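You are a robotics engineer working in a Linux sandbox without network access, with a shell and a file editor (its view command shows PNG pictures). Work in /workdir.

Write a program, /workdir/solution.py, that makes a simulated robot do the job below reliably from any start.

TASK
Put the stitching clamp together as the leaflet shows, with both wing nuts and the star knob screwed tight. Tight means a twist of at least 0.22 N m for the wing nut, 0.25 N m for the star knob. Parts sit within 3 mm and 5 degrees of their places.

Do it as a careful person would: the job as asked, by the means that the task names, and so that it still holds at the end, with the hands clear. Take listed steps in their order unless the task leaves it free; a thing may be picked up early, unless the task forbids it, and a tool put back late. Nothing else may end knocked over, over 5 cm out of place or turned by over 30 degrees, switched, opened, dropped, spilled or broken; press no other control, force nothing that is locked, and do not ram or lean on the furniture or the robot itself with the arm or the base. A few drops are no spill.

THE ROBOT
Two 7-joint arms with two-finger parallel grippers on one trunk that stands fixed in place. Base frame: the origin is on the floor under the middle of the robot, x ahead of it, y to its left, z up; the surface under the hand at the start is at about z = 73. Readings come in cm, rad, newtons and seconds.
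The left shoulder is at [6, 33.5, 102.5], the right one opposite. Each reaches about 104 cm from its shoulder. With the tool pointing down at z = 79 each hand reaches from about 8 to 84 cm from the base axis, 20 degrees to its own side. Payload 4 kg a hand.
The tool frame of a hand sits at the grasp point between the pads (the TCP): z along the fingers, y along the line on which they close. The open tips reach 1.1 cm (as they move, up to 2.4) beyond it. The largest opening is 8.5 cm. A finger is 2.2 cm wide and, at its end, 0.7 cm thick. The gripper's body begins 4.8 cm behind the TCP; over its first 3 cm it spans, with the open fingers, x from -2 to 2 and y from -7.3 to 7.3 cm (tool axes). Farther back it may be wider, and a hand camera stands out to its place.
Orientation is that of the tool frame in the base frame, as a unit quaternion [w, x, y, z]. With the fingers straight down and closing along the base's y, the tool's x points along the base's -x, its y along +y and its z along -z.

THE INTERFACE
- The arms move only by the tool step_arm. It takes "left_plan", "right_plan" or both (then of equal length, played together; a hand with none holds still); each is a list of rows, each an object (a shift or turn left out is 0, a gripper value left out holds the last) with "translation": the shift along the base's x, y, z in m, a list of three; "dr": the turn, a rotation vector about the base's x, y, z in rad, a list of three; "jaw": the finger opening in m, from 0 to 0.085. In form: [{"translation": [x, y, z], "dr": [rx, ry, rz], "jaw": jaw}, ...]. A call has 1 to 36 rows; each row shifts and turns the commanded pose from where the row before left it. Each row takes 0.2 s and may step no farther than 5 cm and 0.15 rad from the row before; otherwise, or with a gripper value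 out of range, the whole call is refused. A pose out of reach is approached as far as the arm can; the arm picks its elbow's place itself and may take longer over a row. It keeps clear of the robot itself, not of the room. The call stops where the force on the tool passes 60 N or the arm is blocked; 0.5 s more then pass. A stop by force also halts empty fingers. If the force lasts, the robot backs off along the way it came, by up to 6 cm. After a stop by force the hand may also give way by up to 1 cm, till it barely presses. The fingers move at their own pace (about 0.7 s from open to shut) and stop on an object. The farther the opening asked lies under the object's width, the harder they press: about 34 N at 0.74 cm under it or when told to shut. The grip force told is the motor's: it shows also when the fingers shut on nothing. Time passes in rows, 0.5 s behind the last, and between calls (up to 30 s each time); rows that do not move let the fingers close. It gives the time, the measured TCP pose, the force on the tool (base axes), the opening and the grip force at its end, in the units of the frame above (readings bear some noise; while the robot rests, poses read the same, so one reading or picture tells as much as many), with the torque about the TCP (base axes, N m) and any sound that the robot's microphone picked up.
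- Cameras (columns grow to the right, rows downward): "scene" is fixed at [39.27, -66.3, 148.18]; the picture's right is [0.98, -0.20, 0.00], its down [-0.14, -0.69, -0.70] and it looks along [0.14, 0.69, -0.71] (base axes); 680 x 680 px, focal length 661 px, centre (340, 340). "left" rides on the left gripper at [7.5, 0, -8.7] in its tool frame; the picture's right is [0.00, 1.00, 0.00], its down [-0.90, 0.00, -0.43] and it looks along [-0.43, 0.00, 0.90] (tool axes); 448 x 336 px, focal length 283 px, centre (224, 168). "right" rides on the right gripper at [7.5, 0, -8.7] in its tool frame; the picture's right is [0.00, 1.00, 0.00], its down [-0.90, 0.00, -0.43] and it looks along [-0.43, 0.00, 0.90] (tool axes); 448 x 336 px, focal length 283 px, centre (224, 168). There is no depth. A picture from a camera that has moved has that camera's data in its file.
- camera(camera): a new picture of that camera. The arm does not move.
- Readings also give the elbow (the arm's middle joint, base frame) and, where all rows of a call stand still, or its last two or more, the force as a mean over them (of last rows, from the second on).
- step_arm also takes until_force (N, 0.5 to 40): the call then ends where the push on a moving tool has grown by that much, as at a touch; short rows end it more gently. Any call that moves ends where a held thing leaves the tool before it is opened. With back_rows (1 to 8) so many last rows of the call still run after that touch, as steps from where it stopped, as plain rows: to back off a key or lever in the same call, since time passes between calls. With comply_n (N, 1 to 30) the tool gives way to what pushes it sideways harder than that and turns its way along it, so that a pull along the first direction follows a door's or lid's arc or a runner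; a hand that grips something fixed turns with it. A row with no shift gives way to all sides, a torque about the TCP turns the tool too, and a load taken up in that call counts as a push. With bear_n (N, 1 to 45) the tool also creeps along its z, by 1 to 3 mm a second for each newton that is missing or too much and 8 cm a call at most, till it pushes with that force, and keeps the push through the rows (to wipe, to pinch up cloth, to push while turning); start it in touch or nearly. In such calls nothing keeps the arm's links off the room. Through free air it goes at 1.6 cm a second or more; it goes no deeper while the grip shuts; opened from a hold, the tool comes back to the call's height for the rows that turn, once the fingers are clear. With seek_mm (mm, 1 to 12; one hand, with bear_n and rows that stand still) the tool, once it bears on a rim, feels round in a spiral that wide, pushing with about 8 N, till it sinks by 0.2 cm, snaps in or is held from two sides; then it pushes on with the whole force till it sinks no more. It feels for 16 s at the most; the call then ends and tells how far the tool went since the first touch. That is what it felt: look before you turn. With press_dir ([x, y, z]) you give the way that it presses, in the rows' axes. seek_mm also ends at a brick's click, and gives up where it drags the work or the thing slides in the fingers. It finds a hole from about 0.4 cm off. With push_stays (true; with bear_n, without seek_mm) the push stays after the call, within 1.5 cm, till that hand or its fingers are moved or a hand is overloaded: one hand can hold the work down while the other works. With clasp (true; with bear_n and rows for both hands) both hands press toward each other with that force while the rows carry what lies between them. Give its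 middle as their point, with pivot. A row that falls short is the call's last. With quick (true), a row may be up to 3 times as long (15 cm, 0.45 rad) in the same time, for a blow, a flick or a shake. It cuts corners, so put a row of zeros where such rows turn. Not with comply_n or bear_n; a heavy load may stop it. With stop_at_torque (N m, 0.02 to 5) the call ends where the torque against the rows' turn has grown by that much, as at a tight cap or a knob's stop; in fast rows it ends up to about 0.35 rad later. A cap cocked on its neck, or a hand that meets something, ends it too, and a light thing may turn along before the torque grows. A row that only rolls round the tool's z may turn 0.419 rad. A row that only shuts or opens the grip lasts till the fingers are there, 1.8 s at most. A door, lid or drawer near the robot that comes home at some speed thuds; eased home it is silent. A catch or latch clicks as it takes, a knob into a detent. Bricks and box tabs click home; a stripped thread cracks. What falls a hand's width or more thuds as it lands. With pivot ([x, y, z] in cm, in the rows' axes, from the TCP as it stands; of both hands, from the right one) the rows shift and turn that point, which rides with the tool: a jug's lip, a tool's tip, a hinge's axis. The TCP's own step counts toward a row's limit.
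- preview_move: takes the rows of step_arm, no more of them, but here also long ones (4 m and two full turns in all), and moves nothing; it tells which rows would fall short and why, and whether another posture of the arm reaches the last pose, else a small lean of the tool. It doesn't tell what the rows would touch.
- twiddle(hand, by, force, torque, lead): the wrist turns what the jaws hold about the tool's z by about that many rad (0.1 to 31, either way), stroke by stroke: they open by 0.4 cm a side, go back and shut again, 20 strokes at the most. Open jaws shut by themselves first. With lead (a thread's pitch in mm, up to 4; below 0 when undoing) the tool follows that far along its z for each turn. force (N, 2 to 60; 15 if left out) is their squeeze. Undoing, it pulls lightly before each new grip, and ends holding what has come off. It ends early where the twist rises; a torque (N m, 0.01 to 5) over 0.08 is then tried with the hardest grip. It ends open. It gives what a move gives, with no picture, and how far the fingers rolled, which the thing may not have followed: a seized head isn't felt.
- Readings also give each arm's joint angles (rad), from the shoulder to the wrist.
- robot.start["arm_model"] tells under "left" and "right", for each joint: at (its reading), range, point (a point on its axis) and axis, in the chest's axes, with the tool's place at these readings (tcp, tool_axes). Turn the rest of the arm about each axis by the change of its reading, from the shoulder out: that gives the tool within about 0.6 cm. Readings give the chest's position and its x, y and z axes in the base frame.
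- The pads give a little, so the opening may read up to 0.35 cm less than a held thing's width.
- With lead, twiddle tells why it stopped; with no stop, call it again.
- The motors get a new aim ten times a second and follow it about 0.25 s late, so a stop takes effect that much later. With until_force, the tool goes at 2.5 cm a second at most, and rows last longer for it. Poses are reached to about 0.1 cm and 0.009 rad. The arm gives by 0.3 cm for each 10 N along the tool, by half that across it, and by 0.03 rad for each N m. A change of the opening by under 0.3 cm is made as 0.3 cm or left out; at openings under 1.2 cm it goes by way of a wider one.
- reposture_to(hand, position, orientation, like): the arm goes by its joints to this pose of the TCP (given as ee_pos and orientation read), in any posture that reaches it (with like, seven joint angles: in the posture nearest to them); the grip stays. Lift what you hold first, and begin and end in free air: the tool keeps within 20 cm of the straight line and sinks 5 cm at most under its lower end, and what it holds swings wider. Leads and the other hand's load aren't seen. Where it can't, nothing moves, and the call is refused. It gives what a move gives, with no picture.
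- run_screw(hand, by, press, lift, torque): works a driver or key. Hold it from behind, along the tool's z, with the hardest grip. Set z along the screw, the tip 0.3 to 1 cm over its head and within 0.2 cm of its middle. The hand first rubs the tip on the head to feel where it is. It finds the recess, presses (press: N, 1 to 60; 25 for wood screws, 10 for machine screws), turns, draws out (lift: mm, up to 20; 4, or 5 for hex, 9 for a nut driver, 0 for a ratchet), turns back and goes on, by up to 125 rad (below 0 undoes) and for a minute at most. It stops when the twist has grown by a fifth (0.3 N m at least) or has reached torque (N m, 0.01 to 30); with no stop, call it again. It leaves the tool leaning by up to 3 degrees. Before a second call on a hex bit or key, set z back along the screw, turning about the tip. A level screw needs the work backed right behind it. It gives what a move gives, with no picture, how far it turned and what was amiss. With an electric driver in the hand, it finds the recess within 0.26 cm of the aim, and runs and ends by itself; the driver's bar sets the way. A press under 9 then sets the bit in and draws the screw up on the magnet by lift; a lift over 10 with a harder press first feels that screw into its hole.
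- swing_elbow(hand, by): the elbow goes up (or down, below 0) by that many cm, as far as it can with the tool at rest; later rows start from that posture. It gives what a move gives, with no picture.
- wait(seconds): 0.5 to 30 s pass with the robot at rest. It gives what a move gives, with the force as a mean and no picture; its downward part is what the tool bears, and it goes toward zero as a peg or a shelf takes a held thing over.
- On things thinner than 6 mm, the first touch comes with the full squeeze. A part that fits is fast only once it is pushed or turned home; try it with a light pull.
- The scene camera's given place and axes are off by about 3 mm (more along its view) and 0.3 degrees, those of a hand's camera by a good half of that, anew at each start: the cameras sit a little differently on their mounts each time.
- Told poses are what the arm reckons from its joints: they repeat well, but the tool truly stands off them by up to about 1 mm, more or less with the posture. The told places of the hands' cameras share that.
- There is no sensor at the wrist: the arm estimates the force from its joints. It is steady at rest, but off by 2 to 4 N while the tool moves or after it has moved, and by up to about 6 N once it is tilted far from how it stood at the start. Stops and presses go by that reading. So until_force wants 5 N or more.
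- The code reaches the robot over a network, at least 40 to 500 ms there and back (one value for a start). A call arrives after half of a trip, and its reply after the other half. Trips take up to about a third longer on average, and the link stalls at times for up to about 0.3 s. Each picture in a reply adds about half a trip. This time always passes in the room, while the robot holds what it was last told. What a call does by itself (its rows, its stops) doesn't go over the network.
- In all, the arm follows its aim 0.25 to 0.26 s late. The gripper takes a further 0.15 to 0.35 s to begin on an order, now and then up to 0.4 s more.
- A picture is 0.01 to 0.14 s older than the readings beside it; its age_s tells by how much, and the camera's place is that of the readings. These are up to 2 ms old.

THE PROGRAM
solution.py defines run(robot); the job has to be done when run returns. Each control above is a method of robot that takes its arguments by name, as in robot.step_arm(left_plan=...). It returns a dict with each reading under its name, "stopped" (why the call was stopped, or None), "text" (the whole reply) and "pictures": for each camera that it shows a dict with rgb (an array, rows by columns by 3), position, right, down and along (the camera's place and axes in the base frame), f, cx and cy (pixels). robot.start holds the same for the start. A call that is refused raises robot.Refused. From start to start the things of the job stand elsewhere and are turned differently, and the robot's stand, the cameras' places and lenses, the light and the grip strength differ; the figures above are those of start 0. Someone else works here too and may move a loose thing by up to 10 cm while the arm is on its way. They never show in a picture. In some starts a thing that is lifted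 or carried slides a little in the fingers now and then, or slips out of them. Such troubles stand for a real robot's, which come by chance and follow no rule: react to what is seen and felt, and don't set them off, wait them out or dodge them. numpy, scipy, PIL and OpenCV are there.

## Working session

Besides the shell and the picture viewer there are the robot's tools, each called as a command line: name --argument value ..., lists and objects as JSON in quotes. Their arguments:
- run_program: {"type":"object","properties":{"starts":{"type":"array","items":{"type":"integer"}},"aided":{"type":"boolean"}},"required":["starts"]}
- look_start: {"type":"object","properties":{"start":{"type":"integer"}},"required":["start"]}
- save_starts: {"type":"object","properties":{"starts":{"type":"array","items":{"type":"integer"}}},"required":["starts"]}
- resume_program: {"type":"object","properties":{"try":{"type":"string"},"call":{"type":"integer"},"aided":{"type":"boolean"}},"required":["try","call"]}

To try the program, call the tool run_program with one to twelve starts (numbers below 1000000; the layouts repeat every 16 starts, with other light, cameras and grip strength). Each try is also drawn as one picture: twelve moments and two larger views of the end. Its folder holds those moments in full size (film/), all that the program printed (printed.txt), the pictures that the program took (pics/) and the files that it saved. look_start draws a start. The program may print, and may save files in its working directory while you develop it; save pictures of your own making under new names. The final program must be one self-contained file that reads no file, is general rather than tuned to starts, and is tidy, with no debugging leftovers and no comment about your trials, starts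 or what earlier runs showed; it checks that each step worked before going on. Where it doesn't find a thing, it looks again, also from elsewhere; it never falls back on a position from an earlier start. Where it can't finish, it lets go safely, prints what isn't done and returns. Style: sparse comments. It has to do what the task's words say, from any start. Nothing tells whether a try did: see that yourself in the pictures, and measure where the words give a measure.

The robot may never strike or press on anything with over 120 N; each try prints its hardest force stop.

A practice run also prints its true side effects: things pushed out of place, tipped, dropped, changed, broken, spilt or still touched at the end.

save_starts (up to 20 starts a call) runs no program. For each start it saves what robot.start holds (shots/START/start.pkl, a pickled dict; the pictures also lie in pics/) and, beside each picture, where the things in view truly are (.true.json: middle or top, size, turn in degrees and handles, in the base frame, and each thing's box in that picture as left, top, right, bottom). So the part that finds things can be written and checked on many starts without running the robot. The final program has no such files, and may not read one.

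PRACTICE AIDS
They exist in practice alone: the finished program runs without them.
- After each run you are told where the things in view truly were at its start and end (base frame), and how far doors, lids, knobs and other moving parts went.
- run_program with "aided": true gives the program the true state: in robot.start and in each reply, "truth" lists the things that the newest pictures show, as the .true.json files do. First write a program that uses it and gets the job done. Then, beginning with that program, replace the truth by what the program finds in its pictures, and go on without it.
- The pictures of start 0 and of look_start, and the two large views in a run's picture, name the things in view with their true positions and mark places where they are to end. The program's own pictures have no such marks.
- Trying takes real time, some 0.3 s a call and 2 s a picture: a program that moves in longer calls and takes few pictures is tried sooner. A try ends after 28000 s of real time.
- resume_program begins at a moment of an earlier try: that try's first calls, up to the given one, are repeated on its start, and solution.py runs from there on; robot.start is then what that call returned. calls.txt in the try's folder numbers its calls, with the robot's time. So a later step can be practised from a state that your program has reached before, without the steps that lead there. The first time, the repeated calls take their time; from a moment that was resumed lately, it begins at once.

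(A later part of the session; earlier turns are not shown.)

```bash
cd /workdir/dev/src; cat d_vision.py e_find.py
```

```text
# ---------------------------------------------------------------- fitting shapes to pictures

# how far a fit may shift and turn a thing along x, y and z
LEVEL, LEANING = (0.3, 0.3, 0.005, 0.002, 0.002, 0.15), (0.3, 0.3, 0.2, 0.15, 0.15, 0.15)


def told_camera(picture):
    axes = np.stack([picture["right"], picture["down"], picture["along"]], 1)
    return pose(picture["position"], Rotation.from_matrix(axes).as_matrix())


def tint_of(rgb):
    light = np.log(cv2.GaussianBlur(rgb.astype(np.float32), (0, 0), 1.0) + 1)
    return np.dstack([light[..., 0] - light[..., 1], light[..., 1] - light[..., 2], light[..., 1]])


class View:
    """A picture with its camera's pose and the solids that block part of it."""

    def __init__(self, picture, camera, covers=()):
        self.rgb, self.f = np.ascontiguousarray(picture["rgb"][..., :3]), picture["f"]
        self.centre = np.array([picture["cx"], picture["cy"]]) - 0.5
        self.size = np.array(self.rgb.shape[1::-1])
        self.camera, self.covers, self.fingers = camera, covers, [half_spaces(c) for c in covers]
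        smooth = 20 * np.sqrt(cv2.GaussianBlur(self.rgb.astype(np.float32), (0, 0), 0.7) + 20)
        self.gx, self.gy = cv2.Scharr(smooth, -1, 1, 0) / 32, cv2.Scharr(smooth, -1, 0, 1) / 32
        self.grain = float(np.median(np.linalg.norm(self.gx[::3, ::3], axis=2)))
        tint = tint_of(self.rgb)
        self.green = (tint[..., 0] < -0.13) & (tint[..., 1] > -0.04) & (tint[..., 2] > 2.7)
        self.tint = tint - (np.median(tint[self.green], 0) if self.green.sum() > 2000 else np.float32([-0.28, 0.1, 4.55]))
        self.maps = None
        self.scale = self.f / max(camera[2, 3] - BOARD_TOP, 10)

    def project(self, points):
        q = (np.asarray(points, float) - self.camera[:3, 3]) @ self.camera[:3, :3]
        return q[..., :2] / np.maximum(q[..., 2:], 1e-3) * self.f + self.centre

    def rays(self, pixels):
        q = (np.asarray(pixels, float) - self.centre) / self.f
        return unit(np.concatenate([q, np.ones_like(q[..., :1])], -1) @ self.camera[:3, :3].T)

    def holds(self, pixels, margin=4):
        return ((pixels > margin) & (pixels < self.size - 1 - margin)).all(-1)

    def shows(self, point):
        return self.holds(self.project(point), 8) and not hidden_by(self.fingers, np.array([point]), self.camera[:3, 3])[0]

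    def uncovered(self, covers=()):
        """1 where neither the fingers nor any of the given convex bodies show."""
        mask = np.ones(self.rgb.shape[:2], np.float32)
        for corners in [*self.covers, *covers]:
            outline = cv2.convexHull(np.clip(self.project(corners), -2e4, 2e4).astype(np.int32))
            cv2.fillConvexPoly(mask, outline, 0)
        return cv2.erode(mask, np.ones((5, 5)), borderValue=0)

    def clarity(self, strength):
        return np.clip((strength - 2 * self.grain) / (4 + 3 * self.grain), 0, 1)

    def edges_along(self, direction):
        """How clearly each pixel lies on an edge that runs in the given direction of the picture."""
        c, s = (float(v) for v in unit(direction[:2]))
        over, along = (np.sqrt(((self.gx * a + self.gy * b) ** 2).sum(2)) for a, b in ((-s, c), (c, s)))
        return self.clarity(over - 0.8 * along)

    def busy(self):
        """How much edge there is round each pixel in all directions at once."""
        xx, yy, xy = ((a * b).sum(2) for a, b in ((self.gx, self.gx), (self.gy, self.gy), (self.gx, self.gy)))
        weight = self.clarity(np.sqrt(xx + yy)) / (xx + yy + 1e-6)
        xx, yy, xy = (cv2.GaussianBlur(a * weight, (0, 0), 0.8 * self.scale) for a in (xx, yy, xy))
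        return xx + yy - np.sqrt((xx - yy) ** 2 + 4 * xy ** 2)

    def merits(self, shape, R, places, blockers):
        """For many places close together: by how much the shape's outline there lies on edges more than by chance."""
        if self.maps is None:
            blur = max(1.0, 0.11 * self.scale)
            maps = [cv2.GaussianBlur(self.edges_along(turn(Z * k * PI / 8)[:, 1]), (0, 0), blur) for k in range(8)]
            self.maps = np.array([m - 0.5 * cv2.GaussianBlur(m, (0, 0), 6 * blur) - 0.1 / blur for m in maps])
        mean, middle = places.mean(0), R @ shape.middle
        _, pixels, normals, weights = self.outline(shape, pose(mean, R), blockers)
        bins = np.rint(np.arctan2(normals[:, 1], normals[:, 0]) * 8 / PI).astype(int) % 8
        shifts = np.rint(self.project(places + middle) - self.project(mean + middle)).astype(int)
        pixels, (width, height) = np.rint(pixels).astype(int), self.size
        index = (bins * height + pixels[:, 1]) * width + pixels[:, 0] + (shifts[:, 1] * width + shifts[:, 0])[:, None]
        return self.maps.take(index, mode="clip") @ weights

    def nearest_edges(self, pixels, normals, reach):
        """For each pixel: how far along its normal the likeliest edge lies, and how strong that is."""
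        steps = np.arange(-reach - 0.5, reach + 0.6, 0.5)
        sideways, slope = normals[:, ::-1] * [1, -1], 0
        for k in (-1, 0, 1):
            at = (pixels[:, None] + steps[:, None] * normals[:, None] + k * sideways[:, None]).astype(np.float32)
            gx, gy = (cv2.remap(g, at, None, cv2.INTER_CUBIC) for g in (self.gx, self.gy))
            slope = slope + gx * normals[:, None, :1] + gy * normals[:, None, 1:]
        strength = np.linalg.norm(slope, axis=2) / 3
        inner = strength[:, 1:-1]
        peak = (inner >= strength[:, :-2]) & (inner > strength[:, 2:])
        merit = peak * np.sqrt(inner) * np.exp(-0.5 * (steps[1:-1] / reach) ** 2)
        i, j = np.arange(len(pixels)), merit.argmax(1) + 1
        a, b, c = strength[i, j - 1], strength[i, j], strength[i, j + 1]
        return steps[j] + 0.25 * np.clip((a - c) / (a - 2 * b + c - 1e-9), -1, 1), b * (merit.max(1) > 0)

    def outline(self, shape, T, blockers=()):
        """The shape's edge samples that this view shows: places, pixels, pixel normals and weights."""
        eye = self.camera[:3, 3]
        index, weights = shape.visible(carry(inverse(T), eye))
        points = carry(T, shape.points[index])
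        pixels = self.project(points)
        along = self.project(points + 0.01 * shape.tangents[index] @ T[:3, :3].T) - pixels
        seen = self.holds(pixels) & ~hidden_by([*self.fingers, *blockers], points, eye)
        foreshortening = np.linalg.norm(along, axis=1) * np.linalg.norm(points - eye, axis=1) / (0.01 * self.f)
        weights = weights * np.minimum(foreshortening, 1)
        return points[seen], pixels[seen], unit(along[seen])[:, ::-1] * [1, -1], weights[seen]

    def match(self, shape, T, reach, blockers=()):
        """Outline points, the pixels that a cm's shift moves each, their offsets to edges, weights and clarity."""
        points, pixels, normals, weights = self.outline(shape, T, blockers)
        if not len(points):
            return np.zeros((0, 3)), np.zeros((0, 3)), np.zeros(0), np.zeros(0), np.zeros(0)
        offsets, strength = self.nearest_edges(pixels, normals, reach)
        depth = (points - self.camera[:3, 3]) @ self.camera[:3, 2]
        gain = np.column_stack([normals * self.f, -(normals * (pixels - self.centre)).sum(1)]) / depth[:, None]
        return points, gain @ self.camera[:3, :3].T, offsets, weights, self.clarity(strength)


def robust_step(J, offsets, weights, so_far, reach):
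    """A Gauss-Newton step in units of the prior's spread."""
    step = np.zeros(J.shape[1])
    for _ in range(5):
        w = weights / (1 + ((offsets - J @ step) / (0.3 * reach)) ** 2) / (0.5 * reach) ** 2
        step = np.linalg.solve((J.T * w) @ J + np.eye(len(step)), (J.T * w) @ offsets - so_far)
    return step


def agreement(shape, T, views, blockers=()):
    """The share of the visible outline that lies on an edge, and how much of the outline is visible."""
    _, _, offsets, weights, clarity = map(np.concatenate, zip(*(v.match(shape, T, 1.5, blockers) for v in views)))
    return float((weights * clarity * np.exp(-0.5 * (offsets / 0.9) ** 2)).sum() / (weights.sum() + 3)), float(weights.sum())


def fit(shape, T, views, spread, reaches=(6, 4, 2.5, 1.5), blockers=(), axes=np.eye(3)):
    """Moves the shape onto the pictures' edges; gives its pose and the share of its outline that then lies on edges."""
    scale = np.kron(np.eye(2), axes) * spread
    so_far = np.zeros(6)
    for reach in reaches:
        points, gain, offsets, weights, clarity = map(np.concatenate, zip(*(v.match(shape, T, reach, blockers) for v in views)))
        middle = carry(T, shape.middle)
        J = np.hstack([gain, np.cross(points - middle, gain)]) @ scale
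        step = robust_step(J, offsets, weights * clarity, so_far, reach)
        so_far += step
        T = shifted(turned(T, middle, (scale @ step)[3:]), (scale @ step)[:3])
    return T, agreement(shape, T, views, blockers)[0]


def best_fit(shape, guesses, views, spread, **how):
    return max((fit(shape, T, views, spread, **how) for T in guesses), key=lambda result: result[1])


# ---------------------------------------------------------------- finding things

CELL = 0.25
BOARD = Shape(1.0).prism(rounded(69.8, 29.7, 0.1), -BOARD_THICKNESS, 0, rims=(0, 1), sides=0).done()
# what is fixed to the board, in its frame: the stands for the parts and a peg
FIXTURES = [box_corners(-11.3, -9.7, -10, -4, 0, 2.37), box_corners(4.2, 5.8, -10, -4, 0, 2.37),
            box_corners(-28.3, -26.7, -5, 4, 0, 0.75), box_corners(-28.2, -26.8, -10.9, -8.1, 0, 0.75),
            box_corners(23, 24, 9.6, 10.6, 0, 1.2), *(box_corners(x - 0.5, x + 0.5, -10, -9, 0, 0.75) for x in (21, 26.5, 32))]
LEAFLET_WIDTH, LEAFLET_SIDE = 42.0, [(-0.9, 0), (12.4, 26.8), (14.5, 26.8), (19.5, 0)]
Sighting = namedtuple("Sighting", "T share evidence")
UNSEEN = Sighting(None, 0.0, -NEVER)


def plan_of(views, images, frame, xs, ys, z, covers=()):
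    """The mean of the views' images at the given heights, the fainter the fewer views show a cell."""
    gx, gy = np.meshgrid(xs, ys)
    points = carry(frame, np.dstack([gx, gy, np.broadcast_to(z, gx.shape)]))
    total, count = np.zeros(gx.shape), np.zeros(gx.shape)
    for view, image in zip(views, images):
        pixels = view.project(points).astype(np.float32)
        seen = cv2.remap(view.uncovered(covers), pixels, None, cv2.INTER_NEAREST)
        total += seen * cv2.remap(image.astype(np.float32), pixels, None, cv2.INTER_LINEAR)
        count += seen
    return (total / (count + 0.2)).astype(np.float32)


def turned_plans(plan, xs, ys, yaws):
    """For each yaw: the plan resampled with its columns along that yaw, and the map from its cells to x, y."""
    n = int(math.hypot(len(xs), len(ys)))
    for yaw in yaws:
        R = turn(Z * yaw)[:2, :2]
        M = np.column_stack([R, np.array([len(xs), len(ys)]) / 2 - R @ [n / 2, n / 2]])
        place = M * CELL + [[0, 0, xs[0]], [0, 0, ys[0]]]
        yield yaw, cv2.warpAffine(plan, M, (n, n), flags=cv2.INTER_LINEAR | cv2.WARP_INVERSE_MAP), place


def box_mean(plan, length, width):
    return cv2.blur(plan, (int(length / CELL) | 1, int(width / CELL) | 1))


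def disc(radius):
    return cv2.getStructuringElement(cv2.MORPH_ELLIPSE, (2 * round(radius / CELL) + 1,) * 2)


def peaks(score, apart, count):
    for _ in range(count):
        _, best, _, at = cv2.minMaxLoc(score)
        cv2.circle(score, at, int(apart / CELL), 0, -1)
        yield best, at


def oblongs(plan, xs, ys, length, width, yaws, count):
    """The best places for a filled oblong with nothing round it: (score, x, y, yaw) each."""
    share, found, kept = length * width / ((length + 2) * (width + 2)), [], []
    for yaw, image, place in turned_plans(plan, xs, ys, yaws):
        inside = box_mean(image, length, width)
        score = inside - 0.7 * (box_mean(image, length + 2, width + 2) - share * inside) / (1 - share)
        found += [(best, *(place @ [*at, 1]), yaw) for best, at in peaks(score, 4, 2 * count) if best > 0.12]
    for one in sorted(found, reverse=True):
        gaps = [math.dist(one[1:3], other[1:3]) for other in kept]
        rivals = sum(abs(math.cos(yaw) * (one[2] - y) - math.sin(yaw) * (one[1] - x)) < 3 for _, x, y, yaw in kept)
        if min(gaps, default=NEVER) > 4 and rivals < 3:
            kept.append(one)
    return kept[:count]


def find_board(views):
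    """The board's pose, with x along it to the right, and the share of its outline that shows."""
    xs, ys = np.arange(10, 90, CELL), np.arange(-70, 70, CELL)
    plan = plan_of(views, [v.green for v in views], np.eye(4), xs, ys, BOARD_TOP)
    for _, x, y, yaw in oblongs(plan, xs, ys, 70, 30, np.radians(np.arange(-130, -49, 1.5)), 1):
        return fit(BOARD, flat_pose(x, y, BOARD_TOP, yaw), views, [1, 1, 0, 0, 0, 0.03], (8, 5, 3, 2, 1.5))
    return None, 0


def find_leaflet(views, board, covers):
    """The corners of the leaflet's stand, whose foot is the nearest long straight edge behind the board."""
    xs, ys = np.arange(-55, 55, CELL), np.arange(15.5, 40, CELL)
    images = [v.edges_along(v.camera[:3, :3].T @ board[:3, 0]) for v in views]
    plan, found = plan_of(views, images, board, xs, ys, -BOARD_THICKNESS, covers), []
    for yaw, image, place in turned_plans(plan, xs, ys, np.radians(np.arange(-20, 20.1, 0.5))):
        score = box_mean(image, LEAFLET_WIDTH, CELL)
        for row in np.flatnonzero(score.max(1) > 0.17):
            found.append((score[row].max(), *(place @ [score[row].argmax(), row, 1]), yaw))
    if not found:
        return leaflet_at(board @ flat_pose(0, 17.5, -BOARD_THICKNESS, 0), 110)
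    best = max(found)[0]
    nearest = min(one[2] for one in found if one[0] > 0.75 * best)
    _, x, y, yaw = max(one for one in found if one[2] < nearest + 0.6)
    return leaflet_at(board @ flat_pose(x, y, -BOARD_THICKNESS, yaw), LEAFLET_WIDTH + 3)


def leaflet_at(foot, width):
    return carry(foot, [(x, y, z) for x in (-width / 2, width / 2) for y, z in LEAFLET_SIDE])


def spots(views, frame, xs, ys, levels, covers):
    """Places where the pictures show something small and finely drawn, and others with something small and dark."""
    busy = [v.busy() for v in views]
    dark = [np.clip((-0.1 - v.tint[..., 2]) / 0.25, 0, 1) * (v.tint[..., 0] > 0.15) * (v.tint[..., 1] < 0.05) for v in views]
    fine, blots = 0, 0
    for level in levels:
        fine = np.maximum(fine, plan_of(views, busy, frame, xs, ys, level + 0.7, covers))
        plan = plan_of(views, dark, frame, xs, ys, level + 1.9, covers)
        inner, outer = (cv2.filter2D(plan, -1, disc(r) / np.float32(disc(r).sum())) for r in (1.5, 3.5))
        blots = np.maximum(blots, 1.6 * (inner - outer))
    heights = np.broadcast_to(levels[0], fine.shape)
    return [[carry(frame, [xs[i], ys[j], heights[j, i]]) for best, (i, j) in found if best > 0.3]
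            for found in (peaks(fine, 1.9, 24), peaks(blots, 3, 4))]


def turns_for(part, heading, level):
    """The turns in which the part lies on level ground, or else the ones in which it may lean."""
    if part.face and part is not PAD:
        yaws = [heading + a + b for a in np.arange(0, part.period, PI) for b in (-0.06, 0, 0.06)]
        pitches, rolls = ((0,), (0,)) if level else (np.arange(-3, 4) * 0.14, np.arange(-7, 8) * PI / 14)
        return [turn(Z * y) @ turn(Y * p) @ turn(X * r) for y in yaws for p in pitches for r in rolls
                if abs(math.degrees(r)) < part.most_tilt + 1]
    if level:
        lying = [turn(Z * a) @ turn(Y * PI / 2) for a in np.arange(0, PI, 0.13) if part is SPRING]
        return [turn(Z * a) for a in np.arange(0, part.period + 1e-3, 0.13)] + lying
    leans = [turn(tilt * np.array([math.cos(a), math.sin(a), 0]))
             for tilt in np.radians(np.arange(18, part.most_tilt + 1, 18))
             for a in np.linspace(0, 2 * PI, 1 + int(19 * math.sin(tilt)), endpoint=False)]
    return [lean @ turn(Z * a) for lean in leans for a in np.arange(0, part.period + 1e-3, 0.35)]


def freedom(part, T):
    """How a fit may move a part from this pose."""
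    level = tilt_of(T) < 0.03 or part is SPRING and abs(tilt_of(T) - PI / 2) < 0.03
    return LEVEL if level else LEANING


def sighting(part, T, views, blockers=()):
    share, length = agreement(part.shape, T, views, blockers)
    share *= min(1, 2 * length / (1 + sum(view.outline(part.shape, T)[3].sum() for view in views)))
    share -= 0.05 * (freedom(part, T) is LEANING)
    return Sighting(T, share, (share - 0.3) * length * part.shape.step / len(views))


def recognise(part, views, place, board, heading=0.0, level=True, span=1.2, blockers=()):
    """The pose near a place, resting on the board, the table or the place's height, that fits the pictures best."""
    shape, height = part.shape, place[2] - board[2, 3]
    views = sorted((v for v in views if v.shows(place)), key=lambda v: norm(v.camera[:3, 3] - place))[:4]
    if not views:
        return UNSEEN
    outside = (np.abs(carry(inverse(board), place)[:2]) - (35, 15)).max()
    overhang = span if level else norm(np.ptp(shape.hull, axis=0)) / 2
    heights = [0] * bool(outside < span) + [-BOARD_THICKNESS] * bool(outside > -overhang) + [height] * bool(height > 1)
    if part.stand and level and outside < 0:
        heights.append(part.stand)
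    steps = np.linspace(-span, span, 15)
    offsets, guesses = place - Z * height + list(itertools.product(steps, steps, heights)), []
    for R in turns_for(part, heading, level):
        places = offsets - [*(R @ shape.middle)[:2], (shape.hull @ R[2]).min()]
        merit = sum(v.merits(shape, R, places, blockers) for v in views)
        guesses.append((merit.max(), pose(places[merit.argmax()], R)))
    guesses.sort(key=lambda guess: -guess[0])
    count, spread, reaches = (3, LEVEL, (4, 2.5, 2, 1.5)) if level else (30, LEANING, (6, 5, 4, 3, 2, 1.5))
    fits = [fit(shape, T, views, spread, reaches, blockers)[0] for _, T in guesses[:count]]
    found = [sighting(part, T, views, blockers) for T in fits if math.degrees(tilt_of(T)) < part.most_tilt + 10]
    return max(found, key=lambda s: s.evidence, default=UNSEEN)


def identify(part, views, places, board, **how):
    """The best fit at any of the places: on level ground or, if that isn't convincing, leaning."""
    def best(level):
        found = [recognise(part, views, T[:3, 3], board, yaw_of(T), level, **how) for T in places]
        return max(found, key=lambda s: s.evidence, default=UNSEEN)

    plain = best(True)
    return max(plain, best(False), key=lambda s: s.share) if plain.share < 0.68 and part.most_tilt else plain


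def find_large(part, views, board, covers, above=0.0):
    """Looks for a part by its colour, then fits its shape."""
    xs, ys, plan = np.arange(-55, 55, CELL), np.arange(-19, 34, CELL), 0
    for colour, _, _, height in (part.face, *part.bears):
        images = [np.exp(-0.5 * (((v.tint - colour) / (0.1, 0.1, 0.45)) ** 2).sum(2)) for v in views]
        plan = np.maximum(plan, plan_of(views, images, board, xs, ys, above + height, covers))
    _, length, width, _ = part.face
    yaws = np.radians(np.arange(0, 180, 1.5 if length > 20 else 5))
    places = [board @ flat_pose(x, y, above, yaw) for _, x, y, yaw in oblongs(plan, xs, ys, length, width, yaws, 6 if length > 20 else 3)]
    return identify(part, views, places, board, span=2.0)
```

```bash
cd /workdir/dev/src; cat f_hand.py g_plan.py
```

```text
# ---------------------------------------------------------------- the hands

UPPER_ARM, FOREARM, WRIST = 42.0, 31.5, 30.95
STILL = (np.zeros(3), np.zeros(3))
Posture = namedtuple("Posture", "lean yaw middle span bend")


def oriented(lean, yaw):
    return turn(lean) @ turn(Z * yaw) @ DOWN


def steps_between(poses):
    return [(b[:3, 3] - a[:3, 3], turn_of(b[:3, :3] @ a[:3, :3].T)) for a, b in zip(poses, poses[1:])]


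def plan_from(rows):
    return [{"translation": [float(v) / 100 for v in shift], "dr": [float(v) for v in spin],
             **{"jaw": float(np.clip(cm, 0, WIDEST)) / 100 for cm in opening}} for shift, spin, *opening in rows]


class Hand:
    def __init__(self, robot, name):
        self.robot, self.name, self.side = robot, name, 1 if name == "left" else -1
        self.read(robot.start)
        self.aim, self.parked, self.load, self.idle_torques = self.tool, False, None, []
        picture = robot.start["pictures"][name]
        self.camera_offset = told_camera(picture)[:3, 3] - (self.tool @ MOUNT)[:3, 3]
        self.calibrate(picture)
        self.shoulder = np.array(robot.start["arm_model"][name]["point"][1]) + robot.start["chest position"]

    def read(self, reply):
        w, x, y, z = reply[self.name + "_orientation"]
        self.tool = pose(reply[self.name + "_ee_pos"], Rotation.from_quat([x, y, z, w]).as_matrix())
        self.opening, self.torque = reply[self.name + "_width"], reply[self.name + "_wrist_torque"][2]
        self.roll, self.stopped = -self.side * reply[self.name + "_joint angles"][6], reply["stopped"]
        self.reply = reply  #DEV

    def calibrate(self, picture):
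        """Finds how the camera sits on its mount from where it shows the open fingers."""
        spread = [0.15, 0.15, 0.2] + [0.003] * 3
        self.mount = inverse(fit(OPEN_FINGERS, np.eye(4), [View(picture, MOUNT)], spread, (12, 9, 6, 4, 2.5, 1.5))[0]) @ MOUNT

    def look(self):
        self.last = self.robot.camera(camera=self.name)  #DEV
        picture = self.last["pictures"][self.name]  #DEV
        #FINAL picture = self.robot.camera(camera=self.name)["pictures"][self.name]
        tool = shifted(told_camera(picture), -self.camera_offset) @ inverse(MOUNT)
        boxes = gripper_boxes(self.opening)[:9] + [-0.1, 0.1, -0.05, 0.05, 0, 0.05]
        view = View(picture, tool @ self.mount, [carry(tool, box_corners(*b)) for b in boxes])
        view.tool, view.hand = tool, self
        keep(view, self)  #DEV
        return view

    def posture(self, T):
        """The tool's lean and yaw; with the elbow up, the yaw in mid-range of the last joint, the reach and the wrist's bend."""
        axis = T[:3, 2]
        lean = unit(np.array([axis[1], -axis[0], 0])) * math.atan2(norm(axis[:2]), -axis[2])
        out = T[:3, 3] - WRIST * axis - self.shoulder
        span, along, outward, upright = norm(out), unit(out), unit(out * [1, 1, 0]), turn(-lean)
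        share = np.clip((FOREARM ** 2 + span ** 2 - UPPER_ARM ** 2) / (2 * span * FOREARM), -1, 1)
        forearm = share * along - math.sqrt(1 - share ** 2) * unit(Z - along * along[2])
        ahead = upright @ forearm
        ahead += outward * max(0, 0.4 - ahead @ outward)
        middle = math.atan2(ahead[1], ahead[0]) + self.side * PI
        yaw = middle + wrapped(yaw_of(upright @ T[:3, :3] @ DOWN) - middle)
        return Posture(lean, yaw, middle, span, math.acos(np.clip(forearm @ axis, -1, 1)))

    def upright_at(self, point, roll):
        return pose(point, oriented(np.zeros(3), self.posture(pose(point, DOWN)).middle + roll))

    def strain(self, T):
        """A cost that grows toward the ends of the arm's reach."""
        lean, yaw, middle, span, bend = self.posture(T)
        roll = abs(yaw - middle)
        if not 25.3 < span < 72 or roll > 2.65 or bend > 1.9 or norm(lean) > 1.06 or T[0, 3] - WRIST * T[0, 2] < 13:
            return NEVER
        return 0.01 * span + 0.4 * max(span - 68, 28 - span, 0) + 2 * max(roll - 2.1, 0) + 3 * max(bend - 1.65, 0)

    def path(self, goals, pace=4.5):
        """Poses a row apart along straight lines, keeping the last joint in its range; a long roll comes first."""
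        poses, start = [self.aim], self.posture(self.aim)
        yaw0 = start.middle + self.roll + wrapped(start.yaw - start.middle - self.roll)
        for goal in goals:
            end, here = self.posture(goal), poses[-1][:3, 3]
            shift, yaw1 = goal[:3, 3] - here, yaw0 + wrapped(end.yaw - yaw0)
            if abs(yaw1 - end.middle) > 2.75 and (norm(shift[:2]) > 3 or abs(yaw1 - yaw0) > 0.1):
                yaw1 = end.yaw
            if abs(yaw1 - yaw0) > 0.3:
                bound = max(abs(yaw0 - start.middle), abs(yaw1 - end.middle))
                rolled = np.clip(yaw1, start.middle - bound, start.middle + bound)
                yaws = np.linspace(yaw0, rolled, 1 + math.ceil(abs(rolled - yaw0) / 0.41))
                poses, yaw0 = poses + [pose(here, oriented(start.lean, yaw)) for yaw in yaws[1:]], rolled
            count = math.ceil(max(norm(shift) / pace, (norm(end.lean - start.lean) + abs(yaw1 - yaw0)) / 0.13) - 1e-6)
            poses += [pose(here + shift * t, oriented(start.lean + (end.lean - start.lean) * t, yaw0 + (yaw1 - yaw0) * t))
                      for t in np.linspace(0, 1, count + 1)[1:]]
            start, yaw0 = end, yaw1
        return poses

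    def reaches(self, *goals):
        poses = self.path(goals)
        rows = steps_between([*poses[:-1:math.ceil(len(poses) / 35)], poses[-1]]) or [STILL]
        try:
            reply = self.robot.preview_move(**{self.name + "_plan": plan_from(rows)})
        except self.robot.Refused:
            return False
        log("    preview", self.name, reply["text"][:150])  #DEV
        return "fall short" not in reply["text"]

    def play(self, rows, **options):
        """Plays rows of (shift, turn[, opening]). True if all of them ran through."""
        self.parked = False
        for first in range(0, len(rows), 36):
            for shift, spin, *_ in rows[first:first + 36]:
                self.aim = pose(self.aim[:3, 3] + shift, turn(spin) @ self.aim[:3, :3])
            self.read(self.robot.step_arm(**{self.name + "_plan": plan_from(rows[first:first + 36])}, **options))
            log_move(self, rows[first:first + 36], options)  #DEV
            miss = inverse(self.aim) @ self.tool
            cut_short = self.stopped or norm(miss[:3, 3]) > 0.45 or norm(turn_of(miss[:3, :3])) > 0.04
            if cut_short:
                self.aim = self.tool
            if self.load and (self.opening < self.load.width - 0.5 or "left the tool" in (self.stopped or "")):
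                name, self.load = self.load.part.name, None
                raise Trouble(f"the {name} slipped out of the fingers")
            if cut_short:
                return False
        return True

    def move(self, *goals, pace=4.5, opening=None, **options):
        rows = steps_between(self.path(goals, pace)) + [STILL]
        if opening is not None:
            rows[0] = (*rows[0], opening)
        return self.play(rows, **options)

    def go(self, *goals, **how):
        if not self.move(*goals, **how):
            raise Trouble(f"the {self.name} arm didn't get through")

    def shift(self, by, **how):
        return self.move(shifted(self.aim, by), **how)

    def home_in(self, goal, point=(0, 0, 0)):
        """Goes to the goal and takes out what the joints' friction leaves over at the given point of the tool."""
        self.go(goal)
        for _ in range(2):
            miss = carry(goal, point) - carry(self.tool, point)
            if norm(miss[:2]) < 0.06 and abs(turn_of(goal[:3, :3] @ self.tool[:3, :3].T)[2]) < 0.004:
                break
            better = goal @ inverse(self.tool) @ self.aim
            self.go(shifted(better, Z * 0.6), better)

    def grip(self, opening):
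        return self.play([(*STILL, opening), STILL])

    def settle_elbow(self):
        x, y, z, w = (float(v) for v in Rotation.from_matrix(self.aim[:3, :3]).as_quat())
        like = [-0.7, 0.1, 0.0, 2.0, 0.0, 1.1, -self.side * self.roll]
        try:
            self.read(self.robot.reposture_to(hand=self.name, position=self.aim[:3, 3].tolist(), orientation=[w, x, y, z], like=like))
            log_move(self, [], "reposture")  #DEV
            self.aim = self.tool
        except self.robot.Refused:
            pass


# ---------------------------------------------------------------- room to move, and ways to grasp

class Relief:
    """The heights of all that stands on the table, widened by each of a few margins."""

    MARGINS, COSTS, ORIGIN = (0.25, 0.5, 1.2, 2.2), (NEVER, 3, 1, 0.3, 0), np.array([0, -90])

    def __init__(self, bodies):
        top = np.full((720, 480), BOARD_TOP - BOARD_THICKNESS, np.float32)
        for corners in bodies:
            (i0, j0), (i1, j1) = self.cells(np.array([corners.min(0), corners.max(0)]))
            xy = np.dstack(np.meshgrid(np.arange(i0, i1 + 1), np.arange(j0, j1 + 1))) * CELL + self.ORIGIN
            planes = half_spaces(corners)
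            up = planes[:, 2] > -1e-4
            z = -(xy @ planes[:, :2].T + planes[:, 3]) / np.where(up, np.maximum(planes[:, 2], 1e-4), planes[:, 2])
            high, low = z[..., up].min(-1), z[..., ~up].max(-1)
            top[j0:j1 + 1, i0:i1 + 1] = np.maximum(top[j0:j1 + 1, i0:i1 + 1], np.where(high >= low, high, 0))
        self.maps = [cv2.dilate(top, disc(margin)) for margin in self.MARGINS]

    def cells(self, points):
        return np.clip(np.rint((points[:, :2] - self.ORIGIN) / CELL).astype(int), 0, (479, 719))

    def heights(self, points, level=0):
        i, j = self.cells(points).T
        return self.maps[level][j, i]

    def gap(self, T, cloud, level=0):
        """How far the cloud stays above things, beyond the margin of that level."""
        points = carry(T, cloud[:, :3])
        return float((points[:, 2] - self.heights(points, level) - self.MARGINS[level] * cloud[:, 3]).min())

    def tightness(self, T, cloud):
        return self.COSTS[next((level for level in range(4) if self.gap(T, cloud, level) < 0), 4)]

    def open_places(self):
        room = cv2.distanceTransform(np.uint8(np.abs(self.maps[0] - BOARD_TOP) < 0.1), cv2.DIST_L2, 5) * CELL
        y, x = np.indices(room.shape) * CELL + self.ORIGIN[::-1, None, None]
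        score = (np.minimum(room, 7) + 3 - 0.06 * np.hypot(x - 47, y)) * (room > 2.5)
        return [np.array(at) * CELL + self.ORIGIN for best, at in peaks(score, 7, 7) if best > 0]


def cloud_of(part, T=np.eye(4)):
    points = carry(T, np.vstack([part.shape.points, part.shape.hull]))
    return np.column_stack([points, np.ones(len(points))])


Grasp = namedtuple("Grasp", "T grip pitch opening cost grounded", defaults=(False,))
Load = namedtuple("Load", "part held width")


@dataclass(eq=False)
class Thing:
    part: Part
    T: np.ndarray
    relays: int = 0

    def middle(self):
        return carry(self.T, self.part.shape.middle)


@functools.lru_cache(None)
def grasps_of(part):
    """Poses of the tool in the part's frame, closing level and pitched about the pads' middle."""
    grasps = []
    for grip, play, yaw in itertools.product(part.grips, (2.0, 1.0), np.arange(0, 2 * PI - 0.01, min(part.period, PI) or PI / 6)):
        for pitch in grip.pitches:
            pad_middle = turn(Z * yaw * (not part.period)) @ (grip.along, 0, grip.tips + abs(math.cos(pitch)) + abs(math.sin(pitch)))
            T = pose(pad_middle, turn(Z * (grip.yaw + yaw)) @ turn(Y * pitch) @ DOWN) @ pose(Z * (1 - finger_reach(grip.width)))
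            grasps.append(Grasp(T, grip, pitch, round(grip.width + play, 1), grip.cost + 0.8 * (2 - play)))
    return grasps


def settled(grasp):
    """The tool's pose on the part once the fingers have turned it square."""
    return flat_pose(0, 0, 0, -grasp.grip.skew) @ grasp.T


def levelled(part, T):
    """A round part's pose, turned about its axis so that its y is level."""
    if part.period:
        return T
    return T @ flat_pose(0, 0, 0, math.atan2(T[2, 1], T[2, 0]) if tilt_of(T) > 0.1 else -yaw_of(T))


class Planner:
    """Weighs ways to take up one part and to put it on its seat or down elsewhere."""

    SCREW_START = 4.0

    def __init__(self, hands, part, relief, seat):
        self.hands, self.part, self.relief, self.seat, self.known = hands, part, relief, seat, {}

    def cost_at(self, hand, T, opening):
        key = (hand.name, opening, (T.round(2) + 0.0).tobytes())
            cost = hand.strain(T)
            self.known[key] = cost if cost == NEVER else cost + self.relief.tightness(T, gripper_cloud(opening))

    def take(self, hand, grasp, T):
        """The cost of taking the part from T, and the grasp, raised off the ground if need be."""
        tool, grip = T @ grasp.T, grasp.grip
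        if tool[2, 2] > -0.48 or abs(tool[2, 1]) > 0.5:
            return NEVER, grasp
        lift = max(0, *(0.04 - self.relief.gap(tool, gripper_cloud(opening, 2) * [1, 1, 1, 0])
                        for opening in (grasp.opening, grip.width)))
        if lift > grip.spare:
            return NEVER, grasp
        tool = shifted(tool, Z * lift)
        cost = self.cost_at(hand, tool, grasp.opening) + 0.3 * self.cost_at(hand, tool @ pose(-6 * Z), grasp.opening)
        return cost + grasp.cost + lift + 2 * abs(tool[2, 1]), grasp._replace(T=inverse(T) @ tool, grounded=lift > 0 >= grip.tips)

    def takes(self, T):
        poses = [T, T @ pose(Z * 2 * self.part.shape.middle[2], turn(Y * PI))][:1 + (not self.part.period and tilt_of(T) > 1.2)]
        found = [(*self.take(hand, grasp, T), hand, T) for T in poses for hand in self.hands for grasp in grasps_of(self.part)]
        return sorted((one for one in found if one[0] < NEVER), key=lambda one: one[0])

    def ease(self, thing):
        return min([NEVER] + [cost for cost, *_ in self.takes(thing.T)])

    def mount(self, hand, grasp):
        """The cost of seating the part with this grasp, and the best of the seat's equal turns."""
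        part, best = self.part, (NEVER, 0)
        if abs(grasp.pitch) > (0 if part.threaded else 1) or grasp.grip.cost >= 2:
            return best
        free = part.threaded or not part.period
        for yaw in np.arange(0, 2 * PI - 0.01, PI / 6 if free else part.period):
            tool = shifted(self.seat @ flat_pose(0, 0, 0, yaw) @ settled(grasp), Z * 0.45)
            others = [turned(tool, self.seat[:3, 3], -Z * a) for a in (1, 2, 3, self.SCREW_START)] if part.threaded else []
            cost = max(self.cost_at(hand, T, grasp.opening) for T in (tool, shifted(tool, Z * 6), *others))
            cost += 2 * abs(grasp.pitch) + 0.4 * abs(tool[:3, 0] @ self.seat[:3, 1]) * free
            if part.threaded and cost < NEVER:
                posture = hand.posture(tool)
                cost += NEVER if posture.yaw - posture.middle < self.SCREW_START - 2.65 else 0
            best = min(best, (cost, yaw))
        return best

    def direct_ways(self, T):
        """Ways straight to the seat: (cost, hand, the part's pose, grasp, turn of the seat)."""
        if tilt_of(T) > 0.1 and self.part is not SPRING:
            return []
        ways = []
        for cost, grasp, hand, start in self.takes(T):
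            more, yaw = self.mount(hand, grasp)
            ways.append((cost + more, hand, start, grasp, yaw))
        return sorted((way for way in ways if way[0] < NEVER), key=lambda way: way[0])

    def set_downs(self, hand, grasp, lean):
        """Ways to stand the part on the board with the tool at this lean: (cost, the part's pose)."""
        shape, grasp = self.part.shape, grasp._replace(T=settled(grasp))
        R = turn(Y * lean) @ DOWN @ grasp.T[:3, :3].T
        foot = pose(-(R @ shape.middle) * [1, 1, 0] - Z * (shape.hull @ R[2]).min(), R)
        outline = cloud_of(self.part)[::5] * [1, 1, 1, 0]
        for place, yaw in itertools.product(self.relief.open_places, np.arange(12) * PI / 6):
            T = flat_pose(*place, BOARD_TOP, yaw) @ foot
            cost = self.take(hand, grasp, T)[0]
            if cost < NEVER:
                yield cost + self.relief.tightness(shifted(T, Z * 0.1), outline), T

    def relay_ways(self, thing):
        """Ways to put the part down where it can be taken to its seat, or at least be stood up: (cost, hand, pose, grasp, new pose)."""
        def tipping(tilt):
            if tilt < (0.52 if self.part is NUT else 0.27):
                return 16 * tilt
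            return 15 + 8 * (tilt if thing.relays else abs(tilt - tilt_of(thing.T)))

        def onward(T):
            options = mountable if tilt_of(T) < 0.52 else righting
            T = flat_pose(*T[:3, 3], yaw_of(T)) if options is mountable else T
            key = (T.round(1) + 0.0).tobytes()
                self.known[key] = min([40] + [cost + self.take(hand, grasp, T)[0] for cost, hand, grasp in options])

        plain = [(hand, grasp) for hand in self.hands for grasp in grasps_of(self.part) if grasp.opening > grasp.grip.width + 1.5]
        mountable = sorted(((self.mount(*one)[0], *one) for one in plain), key=lambda one: one[0])[:16]
        righting = [(3 * abs(grasp.pitch), hand, grasp) for hand, grasp in plain if 0.5 < abs(grasp.pitch) < 1.3 and not grasp.grip.skew]
        takes = sorted(self.takes(thing.T), key=lambda one: one[0] + tipping(max(abs(one[1].pitch) - 0.75, 0)))
        ways = []
        for cost, grasp, hand, start in takes[:10]:
            leans = {float(np.clip(grasp.pitch, -most, most)) for most in (1.0, 0.75, 0.5)}
            if abs(grasp.pitch) > 1:
                leans.add(float(np.clip(grasp.pitch - math.copysign(tilt_of(start), grasp.pitch), -1, 1)))
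            downs = [(more + tipping(tilt_of(T)) + 0.5 * abs(lean) + onward(T), T)
                     for lean in leans for more, T in self.set_downs(hand, grasp, lean)]
            ways += [(cost + more, hand, start, grasp, T) for more, T in sorted(downs, key=lambda one: one[0])[:2]]
        return sorted((way for way in ways if way[0] < NEVER), key=lambda way: way[0])
```

```bash
cd /workdir/dev/src; cat h_room.py dev_log.py
```

```text
# ---------------------------------------------------------------- knowing the table and moving over it

class Workplace:
    """Where the board, the leaflet, the clamp and the loose parts are."""

    def __init__(self, robot):
        self.hands = [Hand(robot, name) for name in ("left", "right")]
        self.board = find_board([View(p, told_camera(p)) for p in robot.start["pictures"].values()])[0]
        self.leaflet, self.base, self.holder = None, None, None
        self.things, self.fitted, self.clamp = [], [], BOLTED_JAW

    def clamp_with(self, *more):
        fitted, shape = [*self.fitted, *more], Shape(BOLTED_JAW.shape.step).add(BOLTED_JAW.shape, np.eye(4))
        for part, T in fitted:
            shape.add(part.shape, T, 0.3)
        faces = [part.face._replace(height=T[2, 3] + part.shape.hull[:, 2].max()) for part, T in fitted if part.face]
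        return replace(BOLTED_JAW, shape=shape.done(), bears=tuple(faces))

    def add_to_clamp(self, part, seat):
        self.fitted.append((part, seat))
        self.things = [t for t in self.things if norm(t.T[:3, 3] - (self.base @ seat)[:3, 3]) > 2]
        self.clamp = self.clamp_with()

    def due(self):
        """The step that is under way, as a list."""
        return STEPS[len(self.fitted):][:1] if self.base is not None else []

    def bodies(self, without=None):
        bodies = [body for t in self.things if t is not without for body in t.part.shape.at(t.T)]
        if self.leaflet is not None:
            bodies += [self.leaflet, *BOARD.at(self.board), *(carry(self.board, corners) for corners in FIXTURES)]
        if self.base is not None:
            bodies += self.clamp.shape.at(self.base)
        if self.holder:
            bodies += [carry(self.holder.tool, box_corners(*box)) for box in gripper_boxes(self.holder.opening)]
        return bodies

    def blockers(self, point, without=None):
        return [half_spaces(body) for body in self.bodies(without)
                if body[:, 2].max() > point[2] - 0.6 and norm(point - np.clip(point, body.min(0), body.max(0))) < 7]

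    def travel(self, hand, goal, opening=None):
        """Up, across and down, no higher than need be."""
        unchecked = [body for part, seat in self.due() if not hand.load
                     for z in (0, entry_height(part, seat)) for body in part.shape.at(self.base @ seat @ pose(Z * z))]
        relief, start = Relief(self.bodies() + unchecked), hand.aim
        cloud = gripper_cloud(min(math.ceil(max(hand.opening, opening or 0)), WIDEST)) * [1, 1, 1, 0] + [0, 0, 0, 1]
        if hand.load:
            cloud = np.vstack([cloud, cloud_of(hand.load.part, hand.load.held)])

        def clear(T):
            return (24.8 < hand.posture(T).span < 72.8 and relief.gap(T, cloud, 2) > 0
                    and carry(T, cloud[:, :3])[:, 2].min() > BOARD_TOP + 4)

        homeward = pose(hand.shoulder + 42 * unit((start[:3, 3] - hand.shoulder) * [1, 1, 0]) - 8 * Z, start[:3, :3])
        for via, rise in itertools.product(((), (homeward,)), (0, 1.5, 3, 5, 7, 10, 14, 19, 25)):
            height = min(start[2, 3], goal[2, 3]) + rise
            stops = [raised_to(T, height) for T in (start, *via, goal)]
            if all(clear(T) for T in hand.path(stops, 2.0) if T[2, 3] > height - 0.01):
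                return hand.go(*stops, goal, opening=opening)
        raise Trouble(f"the {hand.name} arm has no clear way")

    def park(self, hand):
        if not hand.parked:
            self.travel(hand, hand.upright_at((28, 52 * hand.side, 98), -1.5 * hand.side), WIDEST)
            hand.settle_elbow()
            hand.parked = True

    def use(self, hand):
        for other in self.hands:
            if other is not hand and other is not self.holder:
                self.park(other)

    def viewpoints(self, hand, point, height, relief, blockers):
        outward = unit((point - hand.shoulder) * [1, 1, 0])
        for (out, up), roll in itertools.product(((0, 0), (-4, 0), (4, 0), (-8, 0), (0, 5), (8, 5), (-13, 2)), np.arange(-6, 7) * 0.4):
            T = hand.upright_at(point + outward * out + Z * (height + up), roll)
            camera = T @ hand.mount
            x, y, z = carry(inverse(camera), point)
            if abs(x) < 0.5 * z and -0.42 * z < y < 0.25 * z and not hidden_by(blockers, point[None], camera[:3, 3])[0]:
                cost = hand.strain(T) + relief.tightness(T, gripper_cloud(WIDEST)) + 0.1 * (abs(out) + up) + 0.4 * hand.parked
                if cost < NEVER:
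                    yield cost + 0.05 * abs(roll - hand.roll), roll, T, camera[:3, 3]

    def look_round(self, point, blockers, height=10.5, count=3, hands=None):
        """Close views of a point from several sides."""
        relief, plans = Relief(self.bodies()), []
        for hand in hands or self.hands:
            options, chosen, total = list(self.viewpoints(hand, point, height, relief, blockers)), [], 0
            while options and len(chosen) < count:
                costs = [cost - 0.35 * min([11] + [norm(eye - c[3]) for c in chosen]) for cost, _, _, eye in options]
                total += min(costs)
                chosen.append(options[int(np.argmin(costs))])
            if chosen:
                plans.append((total, hand, sorted(chosen, key=lambda c: c[1], reverse=hand.roll > 0)))
        for _, hand, chosen in sorted(plans, key=lambda plan: plan[0]):
            self.use(hand)
            views = [self.look_from(hand, T) for _, _, T, _ in chosen]
            if any(views):
                return [view for view in views if view]
        raise Trouble("no camera can be brought near")

    def look_from(self, hand, T):
        with contextlib.suppress(Trouble):
            self.travel(hand, T, WIDEST)
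            return hand.look()
        log("  no look")  #DEV

    def overview(self, ahead):
        """Pictures of the whole board with the cameras looking straight down."""
        views = []
        self.use(None)
        x, y = (46, 0) if self.board is None else self.board[:2, 3]
        for hand in self.hands:
            self.use(hand)
            R = oriented(X * -hand.side * 0.4445, hand.side * PI / 2)
            for forward, out, z in ((-3, 35, 104), (4, 21, 104), (-3, 7, 104), (-3, 18, 118)):
                T = pose(np.array([x + forward + ahead, y + hand.side * out, z]) - R @ MOUNT[:3, 3], R)
                if hand.strain(T) < NEVER and Relief(self.bodies()).gap(T, gripper_cloud(WIDEST), 3) > 0:
                    views.append(self.look_from(hand, T))
        return [view for view in views if view]

    def missing(self):
        """The parts that are neither on the clamp nor known on the table."""
        needed = [part for part, _ in STEPS[len(self.fitted):]]
        return [part for part in dict.fromkeys(needed) if needed.count(part) > sum(t.part is part for t in self.things)]

    def survey(self, ahead):
        """Finds the board, the clamp and the parts that show plainly; gives the spots where others may lie."""
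        views = self.overview(ahead)
        board, share = find_board(views) if views else (None, 0)
        if share < 0.4:
            raise Trouble("the board isn't found")
        covers = [] if self.leaflet is None else [self.leaflet]
        clamps = [self.clamp] + [self.clamp_with(step) for step in self.due() if step[0] is DRILLED_JAW]
        base, clamp = max(((find_large(c, views, board, covers), c) for c in clamps), key=lambda one: one[0].share)
        log("SURVEY board", P(board), round(share, 2), "base", base.T is not None and P(base.T), round(base.share, 2))  #DEV
        if base.share < 0.5:
            raise Trouble("the bolted jaw isn't found")
        due = STEPS[len(self.fitted)][0]
        earlier = [t for t in self.things if t.part is not due]
        self.board, self.base, self.things = board, flat_pose(*base.T[:2, 3], BOARD_TOP, yaw_of(base.T)), []
        for part in (DRILLED_JAW, SPACER, SHIM, PAD):
            if part in self.missing():
                found = find_large(part, views, board, covers + clamp.shape.at(base.T))
                for above in (1.8, 3.2, 5.0, 8.0):
                    if found.share < 0.62 and clamp is self.clamp and part is due:
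                        found = max(found, find_large(part, views, board, covers, above), key=lambda s: s.share)
                log("  ", part.name, found.T is not None and P(found.T), round(found.share, 2))  #DEV
                if found.share > 0.5:
                    self.things.append(Thing(part, found.T))
                    covers += part.shape.at(found.T)
        if self.leaflet is None:
            self.leaflet = find_leaflet(views, board, covers + clamp.shape.at(base.T) + BOARD.at(board))
            log("   leaflet", carry(inverse(board), self.leaflet)[[0, 4], :2].round(1).tolist())  #DEV
        fine, dark = self.spots(views, covers + [self.leaflet], clamp)
        places = {part: dark if part is KNOB else fine for part in self.missing() if not part.face}
        found = [(recognise(part, views, place, board), part) for part in places for place in places[part]]
        self.add_things([Thing(part, s.T) for s, part in sorted(found, key=lambda one: -one[0].evidence) if s.share > 0.66] + earlier)
        return fine, dark

    def spots(self, views, covers, clamp):
        """The finely drawn and the dark spots round the clamp and on it."""
        bodies = clamp.shape.at(self.base)
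        wide = [np.ptp(piece[:, 1]) > 4 for piece in clamp.shape.pieces]
        stands = [carry(self.board, corners) for corners in FIXTURES[:5]]
        xs, ys = np.arange(-55, 55, CELL), np.arange(-20, 32, CELL)
        fine, dark = spots(views, self.board, xs, ys, (0, -BOARD_THICKNESS), covers + bodies + stands)
        if self.fitted:
            xs, ys = np.arange(-17, 17, CELL), np.arange(-2, 2.1, CELL)
            grid = carry(self.base, [(x, y, 0) for y in ys for x in xs])
            tops = Relief(itertools.compress(bodies, wide)).heights(grid).reshape(len(ys), -1) - BOARD_TOP
            more = spots(views, self.base, xs, ys, (tops,), covers + [b for b, w in zip(bodies, wide) if not w])
            fine, dark = fine + more[0][:3], dark[:2] + more[1][:1]
        return fine, dark

    def add_things(self, things):
        for thing in things:
            if thing.part in self.missing() and not self.taken(thing.middle(), 2.2):
                self.things.append(thing)
                log("  ", thing.part.name, P(thing.T))  #DEV

    def taken(self, place, apart):
        return any(norm(t.middle() - place - Z * 0.7) < apart for t in self.things if not t.part.face)

    def search(self, fine, dark, near):
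        """Looks closely at the spots for the small parts that are still missing, first round the given place."""
        posts, doubtful = [carry(self.board, corners.mean(0)) for corners in FIXTURES], []
        for kinds, places in (((KNOB,), dark[:3]), ((SPRING, WASHER, NUT), fine)):
            tried = []
            for place in sorted(places, key=lambda p: near is not None and norm((p - near)[:2]) > 14):
                parts = [part for part in kinds if part in self.missing()]
                known = self.taken(place, 3) or any(norm(place - other) < 2.2 for other in posts + tried)
                if parts and not known and len(tried) < 7:
                    tried.append(place)
                    with contextlib.suppress(Trouble):
                        doubtful.append(self.examine(place, parts))
                        self.add_things([thing for share, thing in doubtful[-1:] if share > 0.62])
        self.add_things([thing for share, thing in sorted(doubtful, key=lambda one: -one[0]) if share > 0.46])

    def examine(self, place, parts):
        """The likeliest of the parts at a place, and how well it fits."""
        how = {"span": 1.8, "blockers": self.blockers(place + 0.5 * Z)}
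        views = self.look_round(place + 0.5 * Z, how["blockers"])
        found = [(recognise(part, views, place, self.board, **how), part) for part in parts]
        if max(one.share for one, _ in found) < 0.66:
            found = [(identify(part, views, [pose(place)], self.board, **how), part) for part in parts]
        log("   examine", place.round(1), [(p.name, f.T is not None and P(f.T), round(f.share, 2), round(f.evidence, 1)) for f, p in found])  #DEV
        best, part = max(found, key=lambda one: one[0].share + 0.01 * one[0].evidence - 0.1 * (one[1] is WASHER))
        return best.share - 0.1 * (part is WASHER), Thing(part, best.T)

    def inspect(self, thing):
        """Finds a loose part's exact pose from close by; gives the views."""
        part, middle = thing.part, thing.middle()
        blockers = self.blockers(middle, thing)
        views = self.look_round(middle, blockers, 10 + 0.2 * np.ptp(part.shape.hull[:, 0]))
        found = sighting(part, fit(part.shape, thing.T, views, freedom(part, thing.T), blockers=blockers)[0], views, blockers)
        log("  inspect", part.name, P(found.T), round(found.share, 2))  #DEV
        if found.share < 0.68:
            foot = pose([*middle[:2], carry(thing.T, part.shape.hull)[:, 2].min()], thing.T[:3, :3])
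            found = max(found, identify(part, views, [foot], self.board, span=2.0, blockers=blockers), key=lambda s: s.share)
            log("  identify", part.name, P(found.T), round(found.share, 2))  #DEV
        if found.share < 0.45:
            raise Trouble(f"the {part.name} isn't where it was")
        thing.T = levelled(part, found.T)
        return views

    def refit_base(self, views, *others):
        """Finds the clamp's exact pose, as it is known or with one of the other shapes; gives the pose as seen."""
        def best(guesses):
            fits = [best_fit(clamp.shape, guesses, views, (0.3, 0.3, 0.2, 0.002, 0.002, 0.02)) for clamp in (self.clamp, *others)]
            return max(fits, key=lambda result: result[1])

        base, share = best([self.base])
        if share < 0.62:
            nudges = itertools.product((-1, 0, 1), (-0.7, 0, 0.7), (0,), (-0.04, 0, 0.04))
            base, share = best([self.base @ flat_pose(*nudge) for nudge in nudges])
        log("  base", P(base), round(share, 2))  #DEV
        if share < 0.5:
            raise Trouble("the bolted jaw isn't where it was")
        self.base = flat_pose(*base[:2, 3], (base[2, 3] + BOARD_TOP) / 2, yaw_of(base))
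        return base


import pickle, time
np.set_printoptions(precision=3, suppress=True, linewidth=220, legacy="1.25")
LOG = open("log.txt", "w")
KEPT = []
T0 = time.time()
def log(*a):
    print(*a, file=LOG, flush=True)
def P(T):
    return f"[{T[0,3]:.2f} {T[1,3]:.2f} {T[2,3]:.2f} y{math.degrees(yaw_of(T)):.1f} t{math.degrees(tilt_of(T)):.1f}]"
def log_move(h, rows, options):
    r = h.reply; n = h.name; p = h.posture(h.tool)
    extra = {k: v for k, v in r.items() if not k.startswith(("left", "right", "chest", "stopped")) and k not in ("text", "pictures", "truth", "clock", "stopped")}
    log(f"      {r['clock']:.1f} {n[0]} n{len(rows)} {h.tool[:3,3].round(2)} e{(h.tool[:3,3]-h.aim[:3,3]).round(2)} roll {h.roll:.2f}/{p.yaw-p.middle:.2f} q6 {r[n+'_joint angles'][5]:.2f}/{p.bend:.2f} ez{r[n+'_elbow'][2]:.0f} w{h.opening} {r[n+'_finger_force']} F{np.round(r[n+'_force'],1)} Tz{h.torque}", options or "", (h.stopped or "")[:75], extra or "")
def keep(view, h=None):
    d = dict(rgb=view.rgb, f=view.f, hand=h.name if h else None, camera=view.camera, tool=getattr(view, "tool", None), opening=h.opening if h else None, held=h.load.held if h.load else None, part=h.load.part.name if h.load else None)
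    view.number = len(KEPT); KEPT.append(0)
    with open("views.pkl", "ab") as f:
        pickle.dump(d, f)
    log(f"      view {view.number}")
TRUE={'drilled clamp jaw':'drilled jaw','jaw pad':'jaw pad','spacer block':'spacer','leather shim':'shim','clamp spring':'spring','clamp washer':'washer','wing nut':'wing nut','star knob':'star knob'}
def log_truth(h, believed, T, share):
    part = h.load.part; mid = carry(believed, part.shape.middle)
    c = [np.array(t["centre"]) for t in h.last.get("truth", []) if TRUE.get(t["name"]) == part.name and "centre" in t]
    c = min(c, key=lambda p: norm(p - mid), default=None)
    log("  inhand", part.name, "fit", ((carry(T, part.shape.middle) - mid) @ h.tool[:3, :3]).round(2), round(share, 2), "true", c is not None and ((c - mid) @ h.tool[:3, :3]).round(2))
DEV = {}
```

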